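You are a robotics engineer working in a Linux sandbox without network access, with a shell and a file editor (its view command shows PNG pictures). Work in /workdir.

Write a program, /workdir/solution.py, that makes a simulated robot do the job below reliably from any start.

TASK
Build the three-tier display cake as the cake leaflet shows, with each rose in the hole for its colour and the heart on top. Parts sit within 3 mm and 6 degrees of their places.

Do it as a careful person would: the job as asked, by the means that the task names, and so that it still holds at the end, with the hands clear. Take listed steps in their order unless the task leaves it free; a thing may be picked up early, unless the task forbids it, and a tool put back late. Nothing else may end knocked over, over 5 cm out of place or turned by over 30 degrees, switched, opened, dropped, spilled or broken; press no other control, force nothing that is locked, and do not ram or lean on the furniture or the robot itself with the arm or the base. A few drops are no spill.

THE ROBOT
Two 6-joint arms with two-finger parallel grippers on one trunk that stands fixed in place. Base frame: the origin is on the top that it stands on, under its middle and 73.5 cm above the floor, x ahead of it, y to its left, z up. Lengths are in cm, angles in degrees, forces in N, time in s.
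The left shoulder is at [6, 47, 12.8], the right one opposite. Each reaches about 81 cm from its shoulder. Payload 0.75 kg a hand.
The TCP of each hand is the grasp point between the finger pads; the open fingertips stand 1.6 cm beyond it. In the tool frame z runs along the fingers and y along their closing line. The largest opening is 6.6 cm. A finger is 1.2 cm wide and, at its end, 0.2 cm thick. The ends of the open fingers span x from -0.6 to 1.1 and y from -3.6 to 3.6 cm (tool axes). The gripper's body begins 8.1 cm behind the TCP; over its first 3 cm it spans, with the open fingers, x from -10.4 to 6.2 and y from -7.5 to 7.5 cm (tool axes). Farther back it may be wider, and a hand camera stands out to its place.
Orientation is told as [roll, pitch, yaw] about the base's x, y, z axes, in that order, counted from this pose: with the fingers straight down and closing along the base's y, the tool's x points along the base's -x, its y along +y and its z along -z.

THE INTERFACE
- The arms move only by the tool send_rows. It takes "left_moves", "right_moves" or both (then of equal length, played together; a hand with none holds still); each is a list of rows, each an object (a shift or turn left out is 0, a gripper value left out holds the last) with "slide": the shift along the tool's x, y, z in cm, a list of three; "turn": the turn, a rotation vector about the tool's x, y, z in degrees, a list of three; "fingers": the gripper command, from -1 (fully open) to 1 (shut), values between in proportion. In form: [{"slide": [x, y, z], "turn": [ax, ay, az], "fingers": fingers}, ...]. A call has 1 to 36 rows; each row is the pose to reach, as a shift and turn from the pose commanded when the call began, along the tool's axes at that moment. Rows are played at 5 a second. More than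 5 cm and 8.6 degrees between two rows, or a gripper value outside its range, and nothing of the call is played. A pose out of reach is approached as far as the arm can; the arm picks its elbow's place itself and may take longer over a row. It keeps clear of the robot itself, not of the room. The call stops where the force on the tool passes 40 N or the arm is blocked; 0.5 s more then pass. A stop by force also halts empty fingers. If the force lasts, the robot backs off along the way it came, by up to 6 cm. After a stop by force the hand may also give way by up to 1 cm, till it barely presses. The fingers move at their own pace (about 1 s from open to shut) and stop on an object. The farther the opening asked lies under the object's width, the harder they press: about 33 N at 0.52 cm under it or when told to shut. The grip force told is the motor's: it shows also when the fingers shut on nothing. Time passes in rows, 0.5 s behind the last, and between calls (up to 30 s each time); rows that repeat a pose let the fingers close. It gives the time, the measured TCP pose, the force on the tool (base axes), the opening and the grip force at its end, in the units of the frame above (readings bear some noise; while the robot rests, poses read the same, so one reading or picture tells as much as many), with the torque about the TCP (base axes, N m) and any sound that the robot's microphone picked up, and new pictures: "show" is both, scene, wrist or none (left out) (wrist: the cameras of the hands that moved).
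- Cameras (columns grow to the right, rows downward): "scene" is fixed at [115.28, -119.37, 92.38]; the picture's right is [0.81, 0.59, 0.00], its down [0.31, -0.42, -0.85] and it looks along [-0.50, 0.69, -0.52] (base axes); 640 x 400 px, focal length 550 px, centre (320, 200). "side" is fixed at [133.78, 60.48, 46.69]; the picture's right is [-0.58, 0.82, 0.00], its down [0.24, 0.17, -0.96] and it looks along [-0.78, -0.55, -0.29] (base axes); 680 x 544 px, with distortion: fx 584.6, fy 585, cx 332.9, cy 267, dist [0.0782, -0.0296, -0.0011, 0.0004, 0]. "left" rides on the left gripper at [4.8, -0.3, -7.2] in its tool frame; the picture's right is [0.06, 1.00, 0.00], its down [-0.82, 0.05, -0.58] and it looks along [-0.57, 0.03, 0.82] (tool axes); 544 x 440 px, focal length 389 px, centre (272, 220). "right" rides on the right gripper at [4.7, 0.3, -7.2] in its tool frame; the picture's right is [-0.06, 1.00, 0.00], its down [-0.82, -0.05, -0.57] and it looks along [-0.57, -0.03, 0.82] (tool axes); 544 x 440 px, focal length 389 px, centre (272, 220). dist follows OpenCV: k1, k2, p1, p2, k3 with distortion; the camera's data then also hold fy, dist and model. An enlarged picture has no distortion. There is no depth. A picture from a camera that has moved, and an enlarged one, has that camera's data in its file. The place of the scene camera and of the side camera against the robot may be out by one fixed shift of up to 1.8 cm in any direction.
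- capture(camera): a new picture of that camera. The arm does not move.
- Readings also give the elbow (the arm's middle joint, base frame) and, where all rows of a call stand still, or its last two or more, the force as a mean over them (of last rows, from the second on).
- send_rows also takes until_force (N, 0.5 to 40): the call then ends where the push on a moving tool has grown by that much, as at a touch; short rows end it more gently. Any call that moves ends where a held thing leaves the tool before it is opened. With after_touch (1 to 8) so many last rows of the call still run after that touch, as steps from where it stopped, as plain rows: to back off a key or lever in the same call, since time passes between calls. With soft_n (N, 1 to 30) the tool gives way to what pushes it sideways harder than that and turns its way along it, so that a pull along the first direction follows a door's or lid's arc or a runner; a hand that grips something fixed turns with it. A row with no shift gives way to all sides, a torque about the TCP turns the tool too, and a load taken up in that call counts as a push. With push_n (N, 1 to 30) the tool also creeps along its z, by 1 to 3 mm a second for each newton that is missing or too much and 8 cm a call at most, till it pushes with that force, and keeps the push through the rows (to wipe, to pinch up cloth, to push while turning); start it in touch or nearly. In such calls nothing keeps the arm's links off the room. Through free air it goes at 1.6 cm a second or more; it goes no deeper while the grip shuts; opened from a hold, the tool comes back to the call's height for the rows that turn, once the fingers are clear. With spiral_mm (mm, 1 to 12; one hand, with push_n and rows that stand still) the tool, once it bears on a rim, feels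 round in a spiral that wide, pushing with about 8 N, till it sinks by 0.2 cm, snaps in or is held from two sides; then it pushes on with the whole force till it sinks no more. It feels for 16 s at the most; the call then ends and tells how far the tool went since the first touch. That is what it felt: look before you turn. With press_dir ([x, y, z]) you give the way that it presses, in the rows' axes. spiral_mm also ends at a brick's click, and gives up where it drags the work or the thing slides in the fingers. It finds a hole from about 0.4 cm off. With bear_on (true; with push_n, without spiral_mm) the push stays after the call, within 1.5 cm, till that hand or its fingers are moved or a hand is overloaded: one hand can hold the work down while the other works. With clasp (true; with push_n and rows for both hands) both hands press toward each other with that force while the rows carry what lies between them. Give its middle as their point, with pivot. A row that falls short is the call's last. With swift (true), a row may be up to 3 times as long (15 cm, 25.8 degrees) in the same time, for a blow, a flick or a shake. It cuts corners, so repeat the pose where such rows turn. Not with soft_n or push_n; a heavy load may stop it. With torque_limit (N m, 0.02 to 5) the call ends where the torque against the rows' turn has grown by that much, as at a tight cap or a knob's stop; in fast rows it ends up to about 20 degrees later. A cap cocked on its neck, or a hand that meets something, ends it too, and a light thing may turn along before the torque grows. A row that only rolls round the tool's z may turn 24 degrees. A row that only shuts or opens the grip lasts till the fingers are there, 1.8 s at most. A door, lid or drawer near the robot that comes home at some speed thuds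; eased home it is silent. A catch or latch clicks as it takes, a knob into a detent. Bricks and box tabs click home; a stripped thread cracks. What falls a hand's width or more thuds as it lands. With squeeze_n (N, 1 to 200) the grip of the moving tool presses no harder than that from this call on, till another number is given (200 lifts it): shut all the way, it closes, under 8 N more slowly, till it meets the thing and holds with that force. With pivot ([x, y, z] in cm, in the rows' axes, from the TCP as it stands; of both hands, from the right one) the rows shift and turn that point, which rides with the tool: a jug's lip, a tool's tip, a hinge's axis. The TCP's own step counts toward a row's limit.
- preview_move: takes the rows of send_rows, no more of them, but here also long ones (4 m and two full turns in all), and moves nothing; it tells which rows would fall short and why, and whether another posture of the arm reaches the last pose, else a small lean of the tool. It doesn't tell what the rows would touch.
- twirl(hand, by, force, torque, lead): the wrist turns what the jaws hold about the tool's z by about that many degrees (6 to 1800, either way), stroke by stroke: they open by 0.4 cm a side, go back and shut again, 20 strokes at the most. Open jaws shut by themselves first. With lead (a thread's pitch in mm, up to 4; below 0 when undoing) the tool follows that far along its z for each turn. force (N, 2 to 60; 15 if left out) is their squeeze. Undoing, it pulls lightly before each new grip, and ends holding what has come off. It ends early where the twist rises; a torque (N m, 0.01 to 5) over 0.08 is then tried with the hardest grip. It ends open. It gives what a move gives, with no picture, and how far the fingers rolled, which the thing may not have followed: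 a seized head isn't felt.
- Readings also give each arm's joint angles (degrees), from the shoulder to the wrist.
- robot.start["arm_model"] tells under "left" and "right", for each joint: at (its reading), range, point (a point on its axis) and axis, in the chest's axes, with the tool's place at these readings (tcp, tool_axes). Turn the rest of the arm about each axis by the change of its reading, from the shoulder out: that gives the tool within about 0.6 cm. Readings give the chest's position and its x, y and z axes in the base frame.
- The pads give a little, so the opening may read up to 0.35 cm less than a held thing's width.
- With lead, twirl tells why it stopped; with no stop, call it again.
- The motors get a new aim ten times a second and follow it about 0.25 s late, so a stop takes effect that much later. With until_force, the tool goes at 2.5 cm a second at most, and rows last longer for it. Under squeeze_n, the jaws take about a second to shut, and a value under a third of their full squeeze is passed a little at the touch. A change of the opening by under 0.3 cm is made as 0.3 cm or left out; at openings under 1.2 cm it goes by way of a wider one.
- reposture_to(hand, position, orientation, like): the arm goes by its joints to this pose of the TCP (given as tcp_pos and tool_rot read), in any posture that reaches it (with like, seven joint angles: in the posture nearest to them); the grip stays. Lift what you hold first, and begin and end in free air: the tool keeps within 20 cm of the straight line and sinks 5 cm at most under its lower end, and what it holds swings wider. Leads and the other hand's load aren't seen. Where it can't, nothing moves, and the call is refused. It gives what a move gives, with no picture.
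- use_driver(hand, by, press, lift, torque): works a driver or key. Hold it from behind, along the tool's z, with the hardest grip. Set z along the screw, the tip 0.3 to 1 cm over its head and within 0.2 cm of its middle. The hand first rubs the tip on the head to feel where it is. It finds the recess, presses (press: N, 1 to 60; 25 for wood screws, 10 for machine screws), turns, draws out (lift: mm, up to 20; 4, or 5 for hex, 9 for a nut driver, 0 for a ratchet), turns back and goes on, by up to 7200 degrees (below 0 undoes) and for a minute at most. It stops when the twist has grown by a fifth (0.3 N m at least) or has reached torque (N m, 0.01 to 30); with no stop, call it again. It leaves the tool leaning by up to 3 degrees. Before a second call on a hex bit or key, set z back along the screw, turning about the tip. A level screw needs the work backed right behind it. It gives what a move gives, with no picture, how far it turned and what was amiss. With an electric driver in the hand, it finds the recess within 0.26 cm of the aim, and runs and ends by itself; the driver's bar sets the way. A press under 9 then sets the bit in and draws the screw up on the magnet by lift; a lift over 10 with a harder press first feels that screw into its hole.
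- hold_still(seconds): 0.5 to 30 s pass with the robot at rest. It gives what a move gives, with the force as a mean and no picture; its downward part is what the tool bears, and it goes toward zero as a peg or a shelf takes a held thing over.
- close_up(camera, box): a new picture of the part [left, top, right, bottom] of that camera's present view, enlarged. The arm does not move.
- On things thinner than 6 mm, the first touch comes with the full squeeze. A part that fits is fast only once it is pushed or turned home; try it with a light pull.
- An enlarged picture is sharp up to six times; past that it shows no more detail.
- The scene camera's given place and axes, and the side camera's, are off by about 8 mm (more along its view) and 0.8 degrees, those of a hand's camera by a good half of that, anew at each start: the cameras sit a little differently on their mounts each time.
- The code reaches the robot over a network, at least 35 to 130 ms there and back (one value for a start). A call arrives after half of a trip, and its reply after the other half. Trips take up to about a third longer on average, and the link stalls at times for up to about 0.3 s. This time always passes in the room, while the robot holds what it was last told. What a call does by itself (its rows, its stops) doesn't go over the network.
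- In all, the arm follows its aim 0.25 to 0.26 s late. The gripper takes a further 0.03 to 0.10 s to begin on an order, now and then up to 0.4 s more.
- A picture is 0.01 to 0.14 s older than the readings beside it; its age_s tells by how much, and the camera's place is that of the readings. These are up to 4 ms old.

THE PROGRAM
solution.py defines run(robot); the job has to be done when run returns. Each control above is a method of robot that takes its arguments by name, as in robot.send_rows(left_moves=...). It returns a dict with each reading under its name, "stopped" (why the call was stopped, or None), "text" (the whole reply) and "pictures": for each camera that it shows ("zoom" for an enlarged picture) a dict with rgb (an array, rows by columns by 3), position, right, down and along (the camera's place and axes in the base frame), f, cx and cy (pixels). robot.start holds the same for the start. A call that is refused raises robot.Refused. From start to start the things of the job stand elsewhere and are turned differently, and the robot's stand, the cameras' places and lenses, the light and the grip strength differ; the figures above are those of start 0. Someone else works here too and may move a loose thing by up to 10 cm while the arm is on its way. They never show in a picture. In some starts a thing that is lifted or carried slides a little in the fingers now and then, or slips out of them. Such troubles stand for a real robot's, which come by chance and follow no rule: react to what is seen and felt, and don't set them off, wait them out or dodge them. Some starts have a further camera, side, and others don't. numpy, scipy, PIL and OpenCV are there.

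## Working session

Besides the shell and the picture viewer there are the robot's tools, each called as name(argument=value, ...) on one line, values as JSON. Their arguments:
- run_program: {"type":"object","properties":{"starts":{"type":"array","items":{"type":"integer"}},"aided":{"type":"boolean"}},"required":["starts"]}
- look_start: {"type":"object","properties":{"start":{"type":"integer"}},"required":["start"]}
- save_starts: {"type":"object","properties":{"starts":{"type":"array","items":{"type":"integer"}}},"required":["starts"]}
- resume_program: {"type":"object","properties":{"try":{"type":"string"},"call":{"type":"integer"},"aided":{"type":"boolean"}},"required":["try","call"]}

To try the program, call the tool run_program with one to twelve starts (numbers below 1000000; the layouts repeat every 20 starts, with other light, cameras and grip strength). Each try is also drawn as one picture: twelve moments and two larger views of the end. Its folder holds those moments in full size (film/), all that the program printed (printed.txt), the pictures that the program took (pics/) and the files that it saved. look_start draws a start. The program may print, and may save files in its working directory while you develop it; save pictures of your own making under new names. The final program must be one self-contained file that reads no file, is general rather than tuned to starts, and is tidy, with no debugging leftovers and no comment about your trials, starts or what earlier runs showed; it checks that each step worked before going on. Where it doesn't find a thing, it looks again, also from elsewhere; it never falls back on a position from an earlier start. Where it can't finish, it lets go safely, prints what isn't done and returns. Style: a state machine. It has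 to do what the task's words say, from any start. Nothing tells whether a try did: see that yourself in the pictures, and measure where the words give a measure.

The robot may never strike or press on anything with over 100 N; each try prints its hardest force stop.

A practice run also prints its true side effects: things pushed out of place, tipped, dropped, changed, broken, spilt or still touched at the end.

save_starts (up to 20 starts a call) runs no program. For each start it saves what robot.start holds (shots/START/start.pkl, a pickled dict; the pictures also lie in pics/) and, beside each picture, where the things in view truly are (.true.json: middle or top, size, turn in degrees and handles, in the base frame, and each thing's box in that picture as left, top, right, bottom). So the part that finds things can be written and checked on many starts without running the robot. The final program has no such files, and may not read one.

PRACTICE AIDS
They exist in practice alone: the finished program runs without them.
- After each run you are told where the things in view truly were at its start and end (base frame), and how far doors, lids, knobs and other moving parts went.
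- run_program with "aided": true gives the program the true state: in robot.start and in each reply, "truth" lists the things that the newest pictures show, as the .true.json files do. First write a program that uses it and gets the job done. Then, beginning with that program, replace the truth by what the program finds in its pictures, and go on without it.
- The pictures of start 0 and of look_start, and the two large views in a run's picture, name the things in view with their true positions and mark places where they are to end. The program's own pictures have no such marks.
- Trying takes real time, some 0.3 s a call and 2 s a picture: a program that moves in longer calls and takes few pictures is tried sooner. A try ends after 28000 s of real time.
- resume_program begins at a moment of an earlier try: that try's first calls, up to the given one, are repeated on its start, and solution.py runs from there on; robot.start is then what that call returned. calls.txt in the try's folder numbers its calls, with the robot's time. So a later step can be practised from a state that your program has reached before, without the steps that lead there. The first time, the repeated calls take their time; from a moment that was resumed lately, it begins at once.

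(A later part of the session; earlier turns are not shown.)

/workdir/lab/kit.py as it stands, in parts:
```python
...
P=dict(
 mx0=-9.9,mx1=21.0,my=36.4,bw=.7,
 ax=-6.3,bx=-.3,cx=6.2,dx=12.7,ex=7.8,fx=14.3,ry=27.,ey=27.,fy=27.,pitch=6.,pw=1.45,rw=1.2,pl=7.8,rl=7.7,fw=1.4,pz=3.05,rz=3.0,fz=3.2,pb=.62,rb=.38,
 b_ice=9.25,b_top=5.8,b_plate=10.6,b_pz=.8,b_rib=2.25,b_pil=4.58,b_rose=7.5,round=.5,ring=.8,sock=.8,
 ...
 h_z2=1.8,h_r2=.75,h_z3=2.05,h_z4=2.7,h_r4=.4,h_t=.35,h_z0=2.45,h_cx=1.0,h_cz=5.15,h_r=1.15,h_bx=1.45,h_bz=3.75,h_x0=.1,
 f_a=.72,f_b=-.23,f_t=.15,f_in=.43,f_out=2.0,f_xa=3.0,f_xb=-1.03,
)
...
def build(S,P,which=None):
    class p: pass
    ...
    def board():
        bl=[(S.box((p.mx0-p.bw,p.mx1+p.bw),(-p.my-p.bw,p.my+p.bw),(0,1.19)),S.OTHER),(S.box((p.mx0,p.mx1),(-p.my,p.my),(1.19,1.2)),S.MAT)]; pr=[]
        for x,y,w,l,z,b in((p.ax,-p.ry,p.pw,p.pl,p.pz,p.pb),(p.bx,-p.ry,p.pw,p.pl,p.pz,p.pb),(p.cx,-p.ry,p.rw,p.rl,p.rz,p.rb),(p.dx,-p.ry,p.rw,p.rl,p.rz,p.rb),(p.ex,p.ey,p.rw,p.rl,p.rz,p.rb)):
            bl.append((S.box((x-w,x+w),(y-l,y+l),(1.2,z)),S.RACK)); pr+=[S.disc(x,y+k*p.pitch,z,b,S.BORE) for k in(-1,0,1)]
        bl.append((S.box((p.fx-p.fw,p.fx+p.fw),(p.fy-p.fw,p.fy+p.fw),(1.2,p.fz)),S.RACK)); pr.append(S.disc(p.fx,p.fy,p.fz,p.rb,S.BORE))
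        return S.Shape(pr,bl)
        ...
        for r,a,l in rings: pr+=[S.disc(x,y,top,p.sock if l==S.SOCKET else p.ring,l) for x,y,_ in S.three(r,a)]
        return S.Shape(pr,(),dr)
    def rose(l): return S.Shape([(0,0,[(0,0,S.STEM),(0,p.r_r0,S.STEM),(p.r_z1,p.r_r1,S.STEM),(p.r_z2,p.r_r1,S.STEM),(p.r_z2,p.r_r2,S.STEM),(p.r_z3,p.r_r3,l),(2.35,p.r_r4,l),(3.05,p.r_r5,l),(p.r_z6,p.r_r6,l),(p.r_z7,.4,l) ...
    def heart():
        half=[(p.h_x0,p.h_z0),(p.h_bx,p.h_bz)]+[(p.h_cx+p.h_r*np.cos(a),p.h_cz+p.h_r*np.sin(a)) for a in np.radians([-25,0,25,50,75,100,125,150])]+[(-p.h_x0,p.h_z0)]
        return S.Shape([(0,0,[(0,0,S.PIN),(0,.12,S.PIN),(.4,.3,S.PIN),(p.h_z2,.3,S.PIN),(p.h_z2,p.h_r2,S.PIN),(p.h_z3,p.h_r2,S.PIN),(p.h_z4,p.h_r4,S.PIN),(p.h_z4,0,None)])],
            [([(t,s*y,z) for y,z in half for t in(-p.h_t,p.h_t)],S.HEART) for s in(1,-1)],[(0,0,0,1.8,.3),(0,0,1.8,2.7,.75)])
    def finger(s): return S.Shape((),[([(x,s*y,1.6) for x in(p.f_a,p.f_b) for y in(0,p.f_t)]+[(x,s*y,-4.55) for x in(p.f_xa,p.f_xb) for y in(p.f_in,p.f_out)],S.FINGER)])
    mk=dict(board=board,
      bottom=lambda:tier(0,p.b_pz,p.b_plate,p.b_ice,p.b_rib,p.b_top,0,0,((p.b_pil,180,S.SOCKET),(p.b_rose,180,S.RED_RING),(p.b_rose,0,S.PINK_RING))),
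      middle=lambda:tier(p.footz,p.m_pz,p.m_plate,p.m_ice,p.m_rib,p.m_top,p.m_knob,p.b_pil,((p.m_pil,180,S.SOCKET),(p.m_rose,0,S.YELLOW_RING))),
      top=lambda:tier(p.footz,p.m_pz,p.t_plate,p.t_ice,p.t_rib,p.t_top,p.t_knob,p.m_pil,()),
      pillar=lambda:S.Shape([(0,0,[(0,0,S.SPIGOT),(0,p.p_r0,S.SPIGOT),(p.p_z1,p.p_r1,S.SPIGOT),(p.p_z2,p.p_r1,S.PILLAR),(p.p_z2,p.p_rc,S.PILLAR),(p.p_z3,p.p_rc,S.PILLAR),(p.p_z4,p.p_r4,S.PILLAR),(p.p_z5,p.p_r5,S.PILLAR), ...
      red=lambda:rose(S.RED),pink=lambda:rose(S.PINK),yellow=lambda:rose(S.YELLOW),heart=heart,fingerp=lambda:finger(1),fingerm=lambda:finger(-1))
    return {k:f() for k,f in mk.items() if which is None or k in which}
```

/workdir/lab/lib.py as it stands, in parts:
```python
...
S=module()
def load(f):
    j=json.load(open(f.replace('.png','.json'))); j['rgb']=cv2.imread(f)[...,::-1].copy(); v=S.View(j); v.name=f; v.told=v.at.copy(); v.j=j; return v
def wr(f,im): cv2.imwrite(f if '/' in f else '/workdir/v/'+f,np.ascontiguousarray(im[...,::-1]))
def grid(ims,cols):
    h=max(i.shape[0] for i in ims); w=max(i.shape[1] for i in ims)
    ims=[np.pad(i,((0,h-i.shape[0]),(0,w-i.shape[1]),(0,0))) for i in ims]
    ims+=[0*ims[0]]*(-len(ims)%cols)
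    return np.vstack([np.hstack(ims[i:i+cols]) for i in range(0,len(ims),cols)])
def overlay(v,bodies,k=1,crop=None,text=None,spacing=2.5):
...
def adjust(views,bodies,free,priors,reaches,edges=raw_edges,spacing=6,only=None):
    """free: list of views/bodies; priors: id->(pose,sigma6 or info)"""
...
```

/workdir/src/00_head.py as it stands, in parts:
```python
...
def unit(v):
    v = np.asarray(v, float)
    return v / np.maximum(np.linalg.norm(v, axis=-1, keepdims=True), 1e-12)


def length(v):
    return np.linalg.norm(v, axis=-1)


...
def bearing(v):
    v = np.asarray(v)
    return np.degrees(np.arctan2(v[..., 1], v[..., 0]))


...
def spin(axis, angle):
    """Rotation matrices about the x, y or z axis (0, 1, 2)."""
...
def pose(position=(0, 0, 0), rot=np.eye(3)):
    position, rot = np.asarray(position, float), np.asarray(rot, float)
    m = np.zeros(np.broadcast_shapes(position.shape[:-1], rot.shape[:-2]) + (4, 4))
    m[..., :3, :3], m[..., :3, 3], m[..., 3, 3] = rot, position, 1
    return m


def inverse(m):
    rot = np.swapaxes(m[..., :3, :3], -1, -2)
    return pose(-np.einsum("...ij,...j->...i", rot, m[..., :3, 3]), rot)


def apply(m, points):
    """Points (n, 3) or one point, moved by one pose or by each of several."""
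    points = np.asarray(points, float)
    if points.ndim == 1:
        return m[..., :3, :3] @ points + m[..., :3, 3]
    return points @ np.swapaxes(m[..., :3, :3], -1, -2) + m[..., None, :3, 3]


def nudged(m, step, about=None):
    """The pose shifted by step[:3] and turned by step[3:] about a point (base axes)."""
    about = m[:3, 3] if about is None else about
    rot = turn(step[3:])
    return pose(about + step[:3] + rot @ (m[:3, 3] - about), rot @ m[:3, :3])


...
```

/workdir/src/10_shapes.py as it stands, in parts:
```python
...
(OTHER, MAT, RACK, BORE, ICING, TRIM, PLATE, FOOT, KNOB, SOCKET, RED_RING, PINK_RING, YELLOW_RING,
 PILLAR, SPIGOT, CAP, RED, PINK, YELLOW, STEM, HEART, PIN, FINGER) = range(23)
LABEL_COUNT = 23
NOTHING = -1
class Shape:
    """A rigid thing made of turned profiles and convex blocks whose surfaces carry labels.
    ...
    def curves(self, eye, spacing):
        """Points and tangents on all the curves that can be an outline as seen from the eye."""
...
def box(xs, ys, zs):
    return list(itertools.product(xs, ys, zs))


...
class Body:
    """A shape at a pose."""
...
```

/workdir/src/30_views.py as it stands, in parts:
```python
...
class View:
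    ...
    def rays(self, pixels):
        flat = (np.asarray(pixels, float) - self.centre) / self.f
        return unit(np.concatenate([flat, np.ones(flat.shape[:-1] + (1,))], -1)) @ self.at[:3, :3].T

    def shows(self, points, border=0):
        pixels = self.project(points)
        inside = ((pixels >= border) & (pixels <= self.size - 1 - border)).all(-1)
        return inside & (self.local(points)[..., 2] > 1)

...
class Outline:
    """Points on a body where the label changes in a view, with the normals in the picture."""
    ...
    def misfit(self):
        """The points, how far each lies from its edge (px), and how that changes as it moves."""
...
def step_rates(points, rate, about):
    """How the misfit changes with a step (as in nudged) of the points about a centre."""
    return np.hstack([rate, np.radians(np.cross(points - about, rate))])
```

View /workdir/v/a.png

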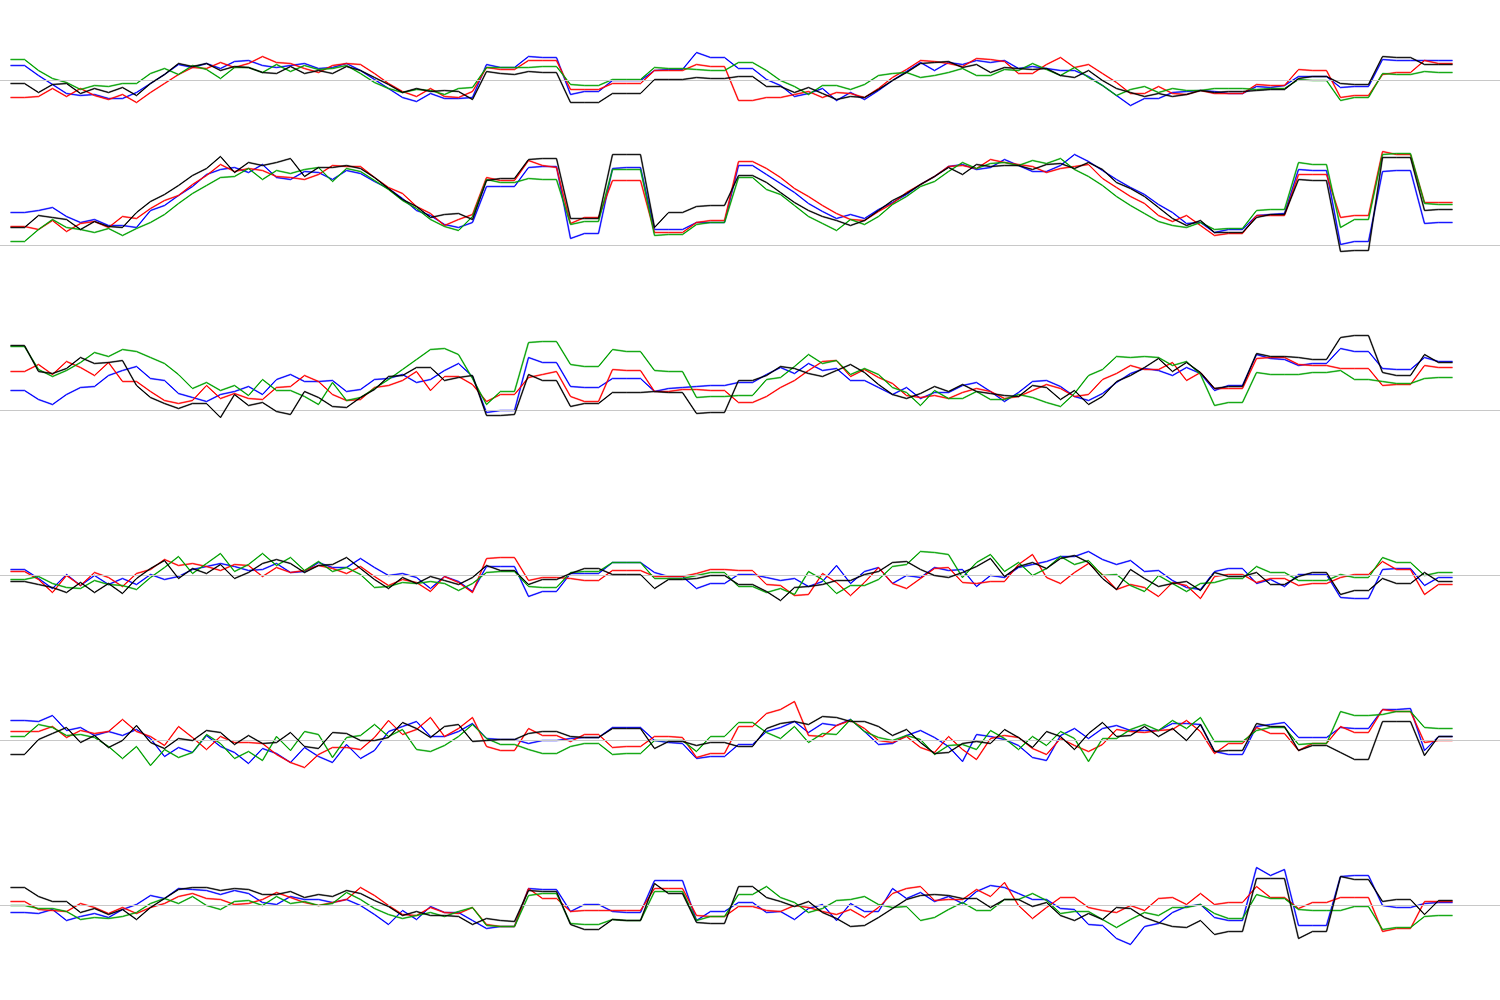

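```bash
cd /workdir && cat > lab/data.py <<'E'
from lib import *
import kit
def truth(s):
    al={}
    for f in sorted(glob.glob(f'/workdir/shots/{s%20}/pics/*.true.json')):
        for t in json.load(open(f))['things']: al[(t['name'],tuple(t['centre']))]=t
    return list(al.values())
KIND={'bottom tier':'bottom','middle tier':'middle','pillar':'pillar','red rose':'red','pink rose':'pink','yellow rose':'yellow'}
MID=dict(bottom=2.9,middle=3.7,pillar=3.25,red=1.85,pink=1.85,yellow=1.85)
def body(K,k,T): b=S.Body(K[k],T); b.kind=k; return b
def from_truth(K,t):
    k=KIND[t['name']]; R=S.spin(2,t['yaw']-90) if k in('bottom','middle') else np.eye(3)
    if t['tilt']>170: R=S.spin(0,180)
    b=body(K,k,S.pose(np.array(t['centre'])-R[:,2]*MID[k],R)); b.t=t; b.centre=np.array(t['centre']); return b
E
python3 - <<'E'
import sys; sys.path.insert(0,'/workdir/lab')
from data import *
print(truth(6)[:3]); print([t for t in truth(0) if t['tilt']])
ims=[load(f).rgb for f in('runs/005_start7/pics/003_zoom.png','runs/005_start2/pics/003_zoom.png')]
print([i.shape for i in ims])
wr('a.png',grid([cv2.resize(i,None,fx=1.5,fy=1.5,interpolation=cv2.INTER_CUBIC) for i in ims],2))
E
ls runs/005_start7/pics | head -20
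```

```text
[{'name': 'bottom tier', 'centre': [42.5, -2.5, 4.1], 'size': [21.2, 21.2, 5.8], 'yaw': 90.0, 'tilt': 0, 'foot_top_z': [1.2, 7.0], 'box': [263, 282, 386, 369]}, {'name': 'pillar', 'centre': [40.3, -39.7, 4.5], 'size': [2.0, 2.0, 6.5], 'yaw': -98.0, 'tilt': 0, 'foot_top_z': [1.2, 7.7], 'box': [111, 400, 134, 446]}, {'name': 'pillar', 'centre': [45.7, -38.4, 4.5], 'size': [2.0, 2.0, 6.5], 'yaw': -129.0, 'tilt': 0, 'foot_top_z': [1.2, 7.7], 'box': [147, 411, 168, 459]}]
[{'name': 'pillar', 'centre': [46.7, -30.8, 3.6], 'size': [2.0, 2.0, 6.5], 'yaw': -113.0, 'tilt': 78, 'foot_top_z': [1.6, 5.6], 'box': [214, 290, 238, 300]}, {'name': 'pillar', 'centre': [57.9, -20.6, 3.0], 'size': [2.0, 2.0, 6.5], 'yaw': -26.0, 'tilt': 65, 'foot_top_z': [0.4, 5.5], 'box': [215, 310, 231, 336]}, {'name': 'pillar', 'centre': [45.2, -41.9, 1.0], 'size': [2.0, 2.0, 6.5], 'yaw': 5.0, 'tilt': 90, 'foot_top_z': [-0.3, 2.3], 'box': [185, 288, 208, 300]}, {'name': 'pillar', 'centre': [46.4, -26.6, 3.3], 'size': [2.0, 2.0, 6.5], 'yaw': -16.0, 'tilt': 57, 'foot_top_z': [0.6, 6.0], 'box': [235, 293, 252, 305]}, {'name': 'red rose', 'centre': [56.1, 24.4, 3.0], 'size': [2.6, 2.6, 3.7], 'yaw': -63.0, 'tilt': 180, 'foot_top_z': [1.2, 4.9], 'box': [426, 374, 444, 397]}, {'name': 'pink rose', 'centre': [51.8, -32.1, 2.3], 'size': [2.6, 2.6, 3.7], 'yaw': -61.0, 'tilt': 85, 'foot_top_z': [0.6, 4.1], 'box': [197, 300, 210, 309]}, {'name': 'pillar', 'centre': [62.8, -16.6, 2.2], 'size': [2.0, 2.0, 6.5], 'yaw': -129.0, 'tilt': 90, 'foot_top_z': [0.9, 3.5], 'box': [200, 334, 236, 346]}]
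[(400, 640, 3), (400, 640, 3)]
000_left.json
000_left.png
000_right.json
000_right.png
000_scene.json
000_scene.png
000_side.json
000_side.png
003_zoom.json
003_zoom.png
004_zoom.json
004_zoom.png
005_zoom.json
005_zoom.png
006_zoom.json
006_zoom.png
007_right.json
007_right.png
009_right.json
009_right.png
```

View /workdir/v/a.png

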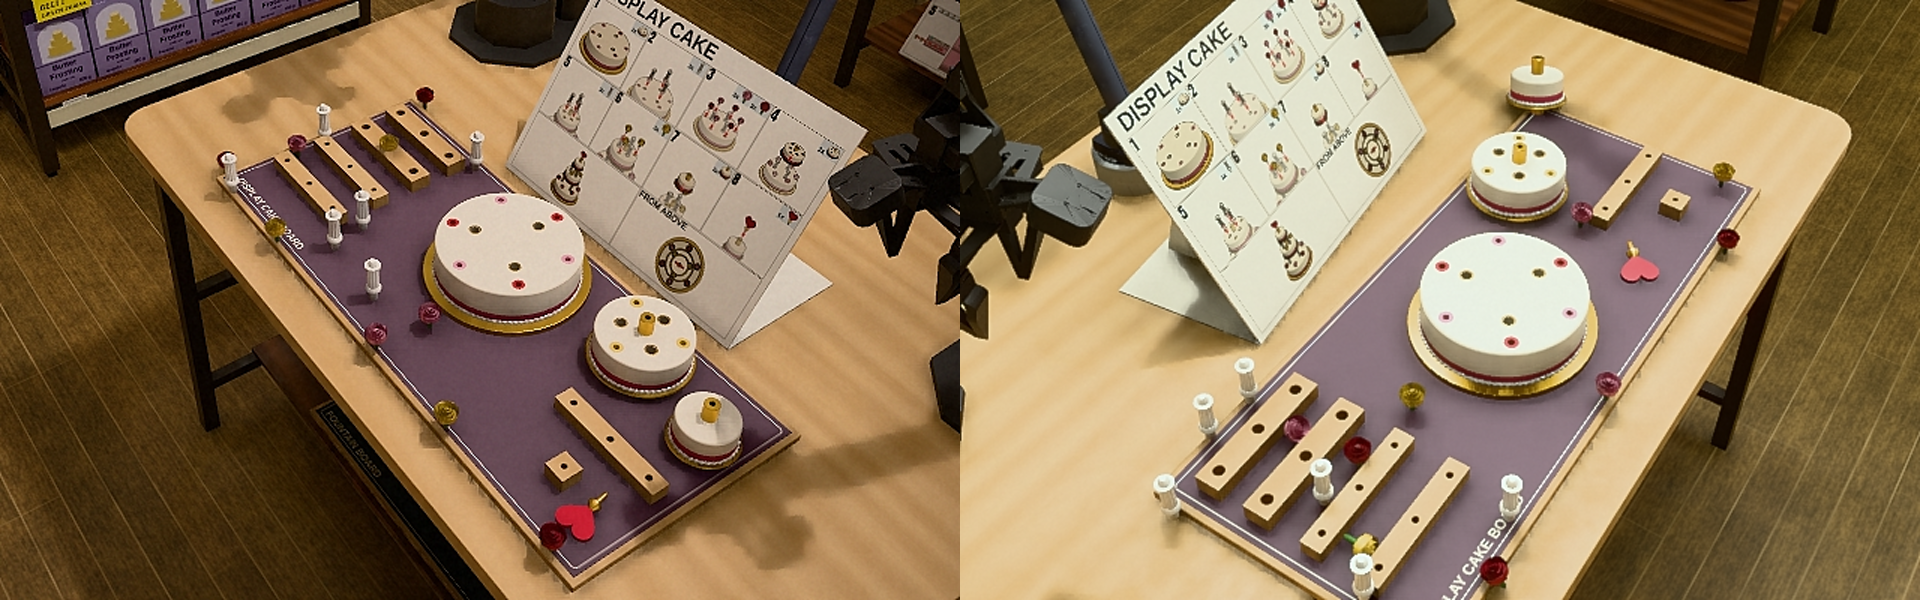

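```bash
cd /workdir && python3 - <<'E'
import re
s=open('lab/kit.py').read()
s=s.replace("mx0=-9.9,mx1=21.0,my=36.4,bw=.7,","mx0=-9.9,mx1=21.0,my=36.4,my1=36.4,bw=.7,")
s=s.replace("(-p.my-p.bw,p.my+p.bw)","(-p.my-p.bw,p.my1+p.bw)").replace("(-p.my,p.my)","(-p.my,p.my1)")
open('lab/kit.py','w').write(s)
E
cat > lab/g1.py <<'E'
from data import *
K=kit.build(S,kit.P)
res=pickle.load(open('/workdir/ba2.pkl','rb'))
OFF={2:(47.5,2.5),6:(42.5,-2.5),7:(42.9,-2.2)}
out={}
for s in(2,6,7):
    B=[body(K,'board',S.pose([*OFF[s],0]))]+[from_truth(K,t) for t in truth(s) if t['tilt'] in(0,180)]
    V=[]
    for f in sorted(glob.glob(f'runs/005_start{s}/pics/*.png')):
        r=res.get(f)
        if r is None: continue
        v=load(f); v.at=S.nudged(v.at,np.r_[r['x'][:3],np.degrees(r['x'][3:])])
        O,H=adjust([v],B,[v],{id(v):(v.at,[2,2,2,4,4,4])},[8,5,3]); V.append(v)
    print(s,len(V)); out[s]={v.name:v.at for v in V}
    v=[v for v in V if '003_zoom' in v.name][0]
    def on(px,z): d=v.rays(np.array(px)/1.5); return v.eye+d*(z-v.eye[2])/d[2]
    def ony(px,y): d=v.rays(np.array(px)/1.5); return v.eye+d*(y-v.eye[1])/d[1]
    if s==7:
        a,b,c=on((507,165),0),on((727,349),0),on((832,285),0); print('leaf',a,b,c,ony((868,127),b[1]))
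        print(on((711,402),8),on((577,522),1.7),on((607,493),1.5),on((445,411),4)); print('table',on((127,130),0),on((540,598),0),on((260,72),0))
    if s==2:
        a,b,c=on((1258-960,343),0),on((1426-960,131),0),on((1119-960,292),0); print('leaf',a,b,c,ony((1100-960,120),a[1]))
        print(on((1538-960,58),6.8),on((1640-960,268),1.7),on((1628-960,241),1.5),on((1723-960,172),4)); print('table',on((1852-960,140),0),on((1605-960,598),0),on((1600-960,22),0))
    if s==6: wr('a.png',overlay(v,B,2))
pickle.dump(out,open('lab/g1.pkl','wb'))
E
python3 lab/g1.py
```

```text
2 47
leaf [ 31.76 -13.99   0.  ] [26.59 27.22  0.  ] [ 13.09 -16.77   0.  ] [ 14.67 -13.99  24.17]
[35.4 41.3  6.8] [62.81 17.97  1.7 ] [59.52 21.44  1.5 ] [64.76 36.25  4.  ]
table [75.12 56.08  0.  ] [ 78.56 -20.45   0.  ] [34.07 62.81  0.  ]
6 43
7 44
leaf [ 28.65 -19.77   0.  ] [28.17 22.04 -0.  ] [ 9.21 22.08 -0.  ] [14.02 22.04 27.61]
[41.46 30.23  8.  ] [59.64 30.59  1.7 ] [54.61 29.64  1.5 ] [63.57 12.81  4.  ]
table [ 69.83 -57.4    0.  ] [67.5  34.34  0.  ] [ 46.54 -59.19   0.  ]
```

View /workdir/v/a.png

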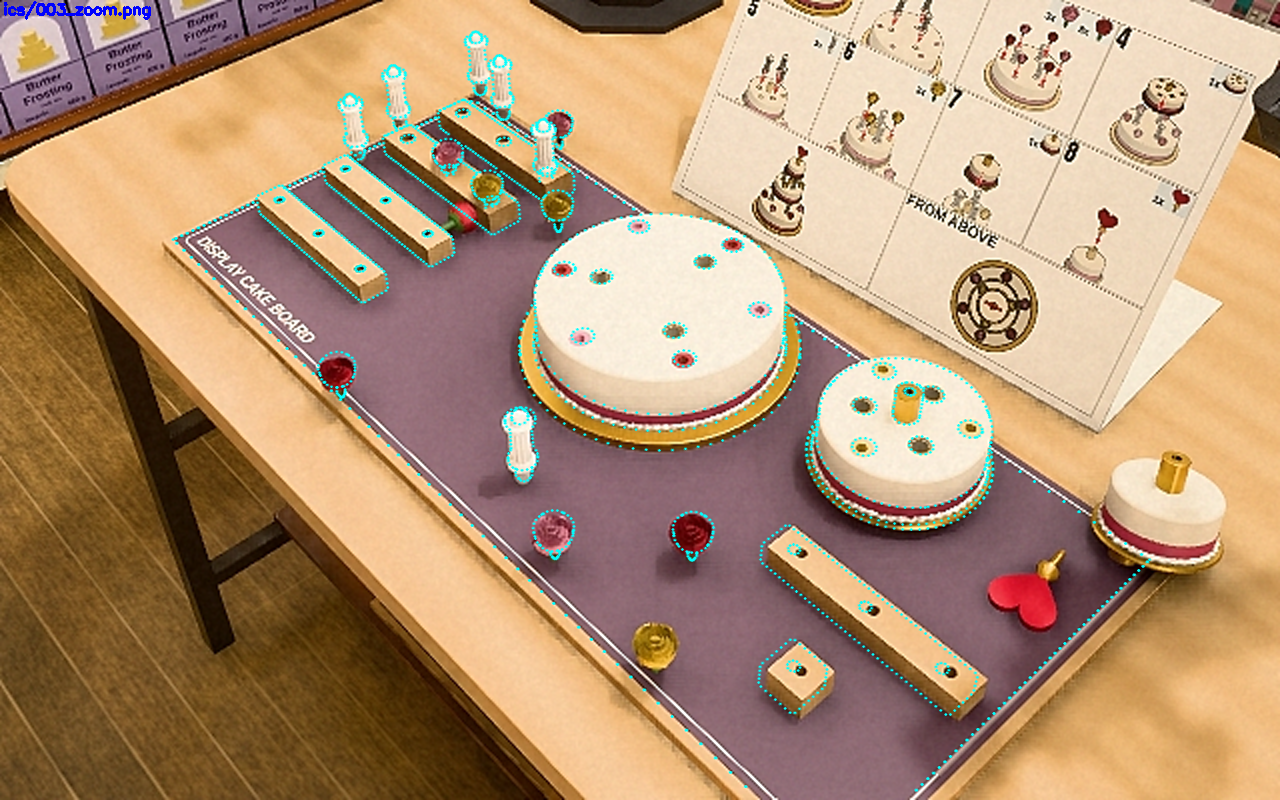

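```bash
cd /workdir && cat > lab/g2.py <<'E'
from data import *
K=kit.build(S,kit.P)
ims=[]
L=pickle.load(open('runs/007_start6/log.pkl','rb'))
print([(d['tag'],d.get('right_gripper_width'),list(d['pictures'])) for d in L if d['pictures']])
fs=sorted(glob.glob('runs/007_start6/pics/0*_right.png')); print(fs)
for f in fs[2:]:
    v=load(f); im=(255*(v.rgb/255.)**.55).astype(np.uint8); ims.append(cv2.resize(im[120:],None,fx=1.15,fy=1.15))
wr('a.png',grid(ims,3))
E
python3 lab/g2.py
```

```text
[('zoom', None, ['zoom']), ('zoom', None, ['zoom']), ('zoom', None, ['zoom']), ('rows', 6.61, ['left']), ('zoom', None, ['zoom']), ('rows', 6.61, ['left']), ('zoom', None, ['zoom']), ('rows', 6.61, ['right']), ('zoom', None, ['zoom']), ('rows', 0.0, ['right']), ('rows', 1.01, ['right']), ('rows', 1.99, ['right']), ('rows', 3.29, ['right']), ('rows', 4.9, ['right']), ('rows', 6.61, ['right']), ('zoom', None, ['zoom']), ('zoom', None, ['zoom']), ('zoom', None, ['zoom']), ('zoom', None, ['zoom']), ('zoom', None, ['zoom']), ('zoom', None, ['zoom']), ('zoom', None, ['zoom']), ('zoom', None, ['zoom'])]
['runs/007_start6/pics/000_right.png', 'runs/007_start6/pics/014_right.png', 'runs/007_start6/pics/018_right.png', 'runs/007_start6/pics/019_right.png', 'runs/007_start6/pics/020_right.png', 'runs/007_start6/pics/022_right.png', 'runs/007_start6/pics/023_right.png', 'runs/007_start6/pics/024_right.png']
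```

View /workdir/v/a.png

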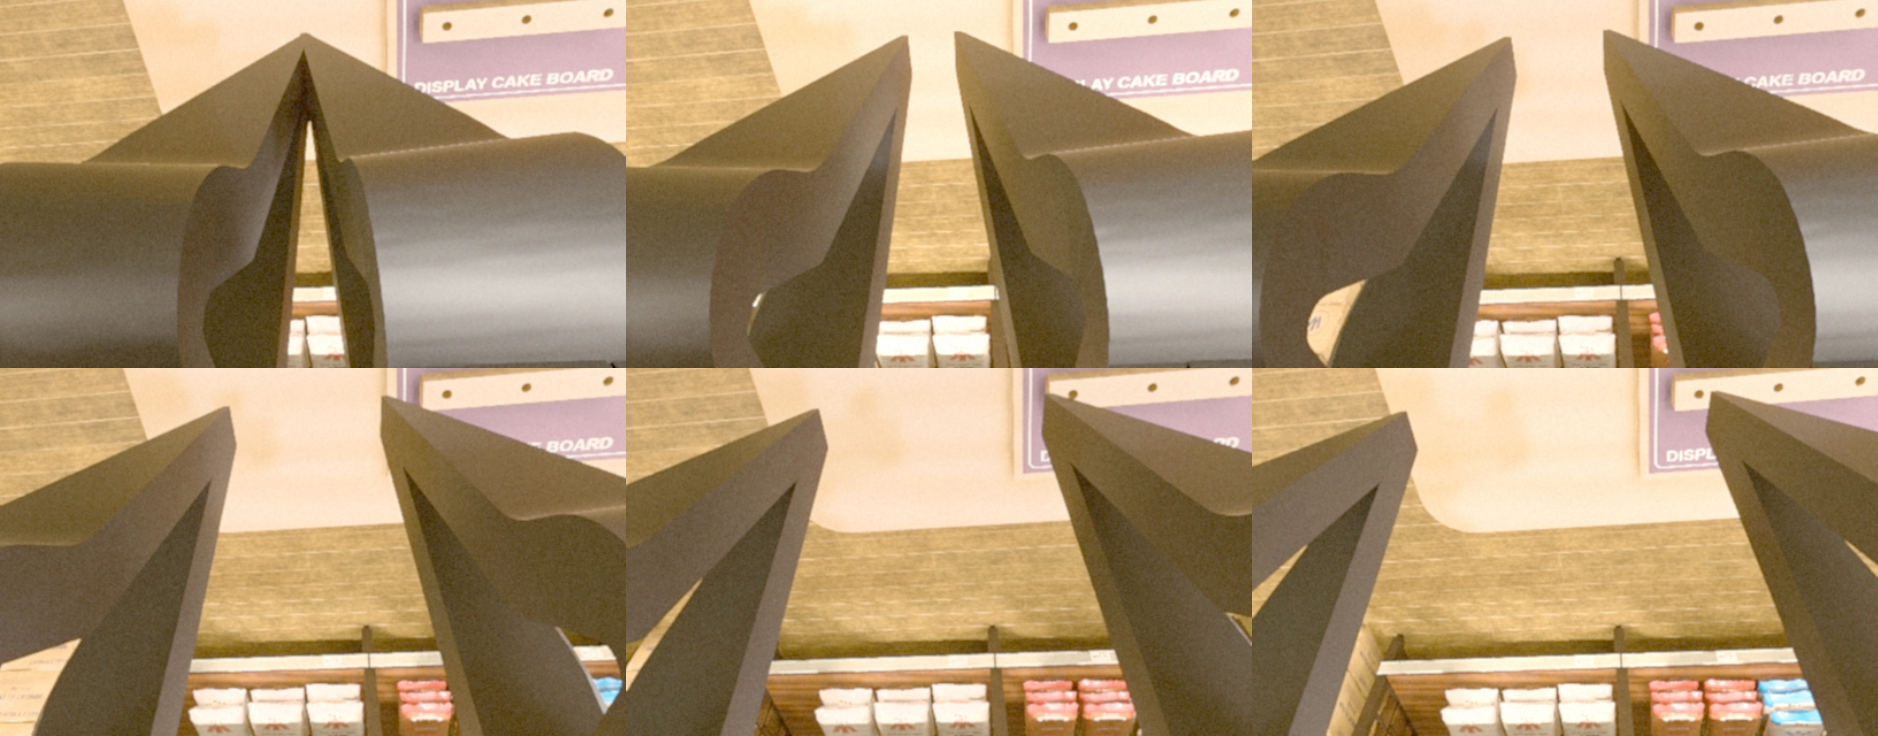

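```bash
cd /workdir && python3 - <<'E'
s=open('src/10_shapes.py').read()
s=s.replace("HEART, PIN, FINGER) = range(23)\nLABEL_COUNT = 23","HEART, PIN, FINGER, LEAFLET) = range(24)\nLABEL_COUNT = 24")
open('src/10_shapes.py','w').write(s)
s=open('lab/kit.py').read()
s=s.replace("f_xb=-1.03,","f_xb=-1.03,g_x=2.3,g_z=-5.6,g_r=1.0,g_y=.5,\n l_w=21.,l_x=-13.5,l_z=27.,l_d=-19.,")
s=s.replace("my1=36.4","my1=37.4").replace("ey=27.,fy=27.","ey=27.5,fy=27.5")
s=s.replace("""for y in(p.f_in,p.f_out)],S.FINGER)])""","""for y in(p.f_in,p.f_out)],S.FINGER),
        ([(p.g_x+p.g_r*np.cos(a),s*y,p.g_z+p.g_r*np.sin(a)) for a in np.radians([-100,-60,-20,10,35,60,100,180]) for y in(p.g_y,4.)],S.FINGER)])
    def leaflet(): return S.Shape((),[([(x+d,y,z) for x,z in((0,0),(p.l_x,p.l_z)) for d in(0,-.3) for y in(-p.l_w,p.l_w)],S.LEAFLET),(S.box((p.l_d,0),(-p.l_w,p.l_w),(0,.1)),S.LEAFLET)])""")
s=s.replace("mk=dict(board=board,","mk=dict(board=board,leaflet=leaflet,")
open('lab/kit.py','w').write(s)
E
cat > lab/glob_fit.py <<'E'
from data import *
import time
PREFIX=dict(board='mx0 mx1 my my1 ax bx cx dx ex fx ry ey fy pitch pw rw pl rl fw pz rz fz pb rb',
 bottom='b_ice b_top b_plate b_pz b_rib b_pil b_rose round ring sock',middle='m_ice m_top m_plate m_pz m_rib m_pil m_rose m_knob knob round ring sock foot foot0 footz kb',
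 top='t_ice t_top t_plate t_knob t_rib m_pz knob round foot foot0 footz kb',
 pillar='p_r0 p_z1 p_r1 p_z2 p_rc p_z3 p_z4 p_r4 p_z5 p_r5 p_z6 p_z7 p_r7 p_z8 p_r9 p_z9',
 heart='h_z2 h_r2 h_z3 h_z4 h_r4 h_t h_z0 h_cx h_cz h_r h_bx h_bz',leaflet='l_w l_x l_z l_d')
for c in('red','pink','yellow'): PREFIX[c]='r_r0 r_z1 r_r1 r_z2 r_r2 r_z3 r_r3 r_r4 r_r5 r_r6 r_z6 r_z7'
PREFIX={k:v.split() for k,v in PREFIX.items()}
def anchor(b): return S.apply(b.at,[0,0,MID.get(b.kind,0)])
def shape_rates(o,Kd,spacing,h):
    b,v=o.body,o.view; eye=S.apply(S.inverse(b.at),v.eye)
    sp=spacing*max(S.length(eye-b.shape.middle),.6*b.shape.radius)/v.f
    A=b.shape.curves(eye,sp)[0]
    from scipy.spatial import cKDTree
    i=cKDTree(A).query(o.own)[1]; _,_,r=o.misfit(); r=r@b.at[:3,:3]; out={}
    for n in PREFIX[b.kind]:
        A2=Kd[n][b.kind].curves(eye,sp)[0]
        if len(A2)!=len(A): out[n]=np.zeros(len(i)); continue
        d=(A2[i]-A[i])/h; d[S.length(d)>5]=0; out[n]=(d*r).sum(1)
    return out
def step(scenes,P,reach,edges=raw_edges,spacing=7,P0=None,sig=.15,shape=True):
    """scenes: list of (views,bodies); every item has .prior=(pose,sigma6)"""
    K=kit.build(S,P); names=sorted({n for v in PREFIX.values() for n in v}); h=1e-4; m=len(names)
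    Kd={n:kit.build(S,{**P,n:P[n]+h},[k for k in PREFIX if n in PREFIX[k]]) for n in names} if shape else None
    Hs=np.eye(m)/sig**2*20; gs=np.array([P[n]-(P0 or P)[n] for n in names])/sig**2*20; back=[]; E=[]
    for V,B in scenes:
        for b in B: b.shape=K[b.kind]
        free=V+B; idx={id(x):m+6*i for i,x in enumerate(free)}; n=m+6*len(free); H=np.zeros((n,n)); g=np.zeros(n)
        cen=lambda x:anchor(x) if isinstance(x,S.Body) else x.eye
        for v in V:
            for b in B:
                if not(b.shape.radius>9 or v.shows(S.apply(b.at,b.shape.corners),-10).any()): continue
                o=edges(S.Outline(b,v,B,spacing),reach)
                if not len(o.own): continue
                pts,e,r=o.misfit(); sc=max(.6,.3*reach); w=o.weight/(1+(e/sc)**2)**2/sc**2; E.append(np.abs(e[o.weight>.3]))
                J=[S.step_rates(pts,r,cen(b)),-S.step_rates(pts,r,cen(v))]; I=[*range(idx[id(b)],idx[id(b)]+6),*range(idx[id(v)],idx[id(v)]+6)]
                if shape:
                    for k,c in shape_rates(o,Kd,spacing,h).items(): J.append(c[:,None]); I.append(names.index(k))
                J=np.hstack(J); H[np.ix_(I,I)]+=J.T@(J*w[:,None]); g[I]+=J.T@(w*e)
        for x in free:
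            i=idx[id(x)]; T,sg=x.prior; W=np.diag(1/np.array(sg,float)**2); H[i:i+6,i:i+6]+=W; g[i:i+6]+=W@-S.gap(x.at,T,cen(x))
        A=np.linalg.solve(H[m:,m:],np.column_stack([g[m:],H[m:,:m]])); Hs+=H[:m,:m]-H[:m,m:]@A[:,1:]; gs+=g[:m]-H[:m,m:]@A[:,0]; back.append((free,A,cen))
    dp=-np.linalg.solve(Hs,gs) if shape else np.zeros(m)
    for free,A,cen in back:
        d=-(A[:,0]+A[:,1:]@dp)
        for i,x in enumerate(free): x.at=S.nudged(x.at,d[6*i:6*i+6],cen(x))
    for n,d in zip(names,dp): P[n]+=d
    K=kit.build(S,P)
    for V,B in scenes:
        for b in B: b.shape=K[b.kind]
    print('reach',reach,'median px',np.median(np.concatenate(E)).round(3),'max dp',np.abs(dp).max().round(3),names[np.abs(dp).argmax()],flush=True)
    return dict(zip(names,np.sqrt(np.diag(np.linalg.inv(Hs)))))
E
cat > lab/g3.py <<'E'
from glob_fit import *
K=kit.build(S,kit.P); cams=pickle.load(open('lab/g1.pkl','rb'))
OFF={2:(47.5,2.5),6:(42.5,-2.5),7:(42.9,-2.2)}
scenes=[]
for s in(2,6,7):
    V=[]
    for f,T in cams[s].items(): v=load(f); v.at=T; v.prior=(T,[2,2,2,4,4,4]); V.append(v)
    v=[v for v in V if '003_zoom' in v.name][0]
    def on(px,z,k=1.5): d=v.rays(np.array(px)/k); return v.eye+d*(z-v.eye[2])/d[2]
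    B=[body(K,'board',S.pose([*OFF[s],0]))]; B[0].prior=(B[0].at,[.003,.003,.001,.001,.001,.003] if s!=7 else [.03,.03,.001,.001,.001,.003])
    for t in truth(s):
        if t['tilt'] in(0,180):
            b=from_truth(K,t); b.prior=(b.at,[.01,.01,.01 if 'tier' not in t['name'] else .002,.1,.1,.1]); B.append(b)
    if s==7: top,hc,ht,ye,la,lb=on((711,402),8),on((577,522),1.7),on((607,493),1.5),on((445,411),4),on((507,165),0),on((727,349),0)
    if s==2: top,hc,ht,ye,la,lb=on((1538-960,58),6.8),on((1640-960,268),1.7),on((1628-960,241),1.5),on((1723-960,172),4),on((1258-960,343),0),on((1426-960,131),0)
    if s==6: top,hc,ht,ye,la,lb=on((1175,458),7.2,2),on((1028,597),1.7,2),on((1063,550),1.7,2),on((656,645),4,2),on((672,191),0,2),on((1100,429),0,2); print(top,la,lb)
    a=S.unit(hc-ht); side=S.unit(np.cross(a,S.UP))
    new=[body(K,'heart',S.pose(ht,np.column_stack([np.cross(side,a),side,a]))),body(K,'yellow',S.pose([*ye[:2],1.2])),body(K,'leaflet',S.pose((la+lb)/2,S.spin(2,S.bearing(lb-la)-90)))]
    if s!=6: new.append(body(K,'top',S.pose(top-[0,0,6.8])))
    for b in new: b.prior=(b.at,[1,1,.3,5,5,5])
    new[2].prior=(new[2].at,[1,1,.001,.001,.001,3]); new[1].prior=(new[1].at,[1,1,.003,.1,.1,.1])
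    if s!=6: new[3].prior=(new[3].at,[1,1,.003,.01,.01,30])
    B+=new
    adjust(V,B,new,{id(b):b.prior for b in new},[12,8,5,3],only=new)
    scenes.append((V,B))
P=dict(kit.P)
for reach in(7,7,5,5,4,3,3,2.5):
    sd=step(scenes,P,reach,P0=kit.P)
print({k:(round(P[k],2),round(P[k]-kit.P[k],2)) for k in sd})
pickle.dump((P,[({v.name:v.at for v in V},[(b.kind,b.at) for b in B]) for V,B in scenes]),open('lab/g3.pkl','wb'))
ims=[]
for V,B in scenes:
    ims+=[overlay(v,B,1.1) for v in(V[2],V[12],V[35])]
wr('a.png',grid(ims,3))
E
time python3 lab/g3.py
```

```text
[29.4  32.27  7.2 ] [ 27.38 -17.08   0.  ] [23.9  24.67  0.  ]
reach 7 median px 1.071 max dp 0.112 my
reach 7 median px 0.838 max dp 0.091 my
reach 5 median px 0.619 max dp 0.05 my
reach 5 median px 0.556 max dp 0.046 my
reach 4 median px 0.49 max dp 0.032 my
reach 3 median px 0.435 max dp 0.027 l_x
reach 3 median px 0.41 max dp 0.023 my
reach 2.5 median px 0.378 max dp 0.02 mx0
{'ax': (np.float64(-6.3), np.float64(-0.0)), 'b_ice': (np.float64(9.19), np.float64(-0.06)), 'b_pil': (np.float64(4.58), np.float64(0.0)), 'b_plate': (np.float64(10.49), np.float64(-0.11)), 'b_pz': (np.float64(0.88), np.float64(0.08)), 'b_rib': (np.float64(2.14), np.float64(-0.11)), 'b_rose': (np.float64(7.57), np.float64(0.07)), 'b_top': (np.float64(5.77), np.float64(-0.03)), 'bx': (np.float64(-0.35), np.float64(-0.05)), 'cx': (np.float64(6.1), np.float64(-0.1)), 'dx': (np.float64(12.56), np.float64(-0.14)), 'ex': (np.float64(7.54), np.float64(-0.26)), 'ey': (np.float64(27.48), np.float64(-0.02)), 'foot': (np.float64(0.93), np.float64(-0.02)), 'foot0': (np.float64(0.83), np.float64(-0.02)), 'footz': (np.float64(0.72), np.float64(-0.03)), 'fw': (np.float64(1.4), np.float64(-0.0)), 'fx': (np.float64(14.05), np.float64(-0.25)), 'fy': (np.float64(27.47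), np.float64(-0.03)), 'fz': (np.float64(3.2), np.float64(-0.0)), 'h_bx': (np.float64(1.5), np.float64(0.05)), 'h_bz': (np.float64(3.73), np.float64(-0.02)), 'h_cx': (np.float64(1.1), np.float64(0.1)), 'h_cz': (np.float64(5.0), np.float64(-0.15)), 'h_r': (np.float64(1.13), np.float64(-0.02)), 'h_r2': (np.float64(0.69), np.float64(-0.06)), 'h_r4': (np.float64(0.33), np.float64(-0.07)), 'h_t': (np.float64(0.31), np.float64(-0.04)), 'h_z0': (np.float64(2.47), np.float64(0.02)), 'h_z2': (np.float64(1.79), np.float64(-0.01)), 'h_z3': (np.float64(2.05), np.float64(0.0)), 'h_z4': (np.float64(2.67), np.float64(-0.03)), 'kb': (np.float64(0.3), np.float64(-0.05)), 'knob': (np.float64(0.85), np.float64(-0.05)), 'l_d': (np.float64(-19.02), np.float64(-0.02)), 'l_w': (np.float64(20.94), np.float64(-0.06)), 'l_x': (np.float64(-13.53), np.float64(-0.03)), 'l_z': (np.float64(27.02), np.float64(0.02)), 'm_ice': (np.float64(5.8), np.float64(-0.0)), 'm_knob': (np.float64(7.25), np.float64(-0.05)), 'm_pil': (np.float64(2.89), np.float64(0.07)), 'm_plate': (np.float64(6.36), np.float64(-0.04)), 'm_pz': (np.float64(0.97), np.float64(-0.08)), 'm_rib': (np.float64(2.43), np.float64(-0.02)), 'm_rose': (np.float64(4.38), np.float64(0.08)), 'm_top': (np.float64(5.08), np.float64(-0.02)), 'mx0': (np.float64(-9.86), np.float64(0.04)), 'mx1': (np.float64(20.71), np.float64(-0.29)), 'my': (np.float64(36.79), np.float64(0.39)), 'my1': (np.float64(37.16), np.float64(-0.24)), 'p_r0': (np.float64(0.39), np.float64(-0.01)), 'p_r1': (np.float64(0.54), np.float64(-0.03)), 'p_r4': (np.float64(0.77), np.float64(0.01)), 'p_r5': (np.float64(0.7), np.float64(0.0)), 'p_r7': (np.float64(0.6), np.float64(0.05)), 'p_r9': (np.float64(0.29), np.float64(0.01)), 'p_rc': (np.float64(0.97), np.float64(-0.03)), 'p_z1': (np.float64(0.38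), np.float64(0.03)), 'p_z2': (np.float64(1.76), np.float64(-0.04)), 'p_z3': (np.float64(2.11), np.float64(-0.04)), 'p_z4': (np.float64(2.47), np.float64(0.02)), 'p_z5': (np.float64(5.33), np.float64(-0.02)), 'p_z6': (np.float64(5.5), np.float64(-0.0)), 'p_z7': (np.float64(5.67), np.float64(-0.13)), 'p_z8': (np.float64(6.04), np.float64(-0.01)), 'p_z9': (np.float64(6.48), np.float64(-0.02)), 'pb': (np.float64(0.6), np.float64(-0.02)), 'pitch': (np.float64(5.95), np.float64(-0.05)), 'pl': (np.float64(7.75), np.float64(-0.05)), 'pw': (np.float64(1.51), np.float64(0.06)), 'pz': (np.float64(3.1), np.float64(0.05)), 'r_r0': (np.float64(0.09), np.float64(-0.03)), 'r_r1': (np.float64(0.27), np.float64(-0.03)), 'r_r2': (np.float64(0.62), np.float64(-0.08)), 'r_r3': (np.float64(1.06), np.float64(0.01)), 'r_r4': (np.float64(1.23), np.float64(0.01)), 'r_r5': (np.float64(1.31), np.float64(0.01)), 'r_r6': (np.float64(0.93), np.float64(-0.07)), 'r_z1': (np.float64(0.43), np.float64(0.03)), 'r_z2': (np.float64(1.64), np.float64(0.04)), 'r_z3': (np.float64(1.96), np.float64(0.01)), 'r_z6': (np.float64(3.41), np.float64(-0.09)), 'r_z7': (np.float64(3.63), np.float64(-0.05)), 'rb': (np.float64(0.35), np.float64(-0.03)), 'ring': (np.float64(0.75), np.float64(-0.05)), 'rl': (np.float64(7.76), np.float64(0.06)), 'round': (np.float64(0.39), np.float64(-0.11)), 'rw': (np.float64(1.21), np.float64(0.01)), 'ry': (np.float64(27.2), np.float64(0.2)), 'rz': (np.float64(2.96), np.float64(-0.04)), 'sock': (np.float64(0.79), np.float64(-0.01)), 't_ice': (np.float64(3.72), np.float64(-0.08)), 't_knob': (np.float64(6.75), np.float64(-0.05)), 't_plate': (np.float64(4.16), np.float64(-0.24)), 't_rib': (np.float64(2.41), np.float64(-0.04)), 't_top': (np.float64(4.37), np.float64(-0.23))}
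real	6m15.582s
user	4m36.375s
sys	0m1.700s
```

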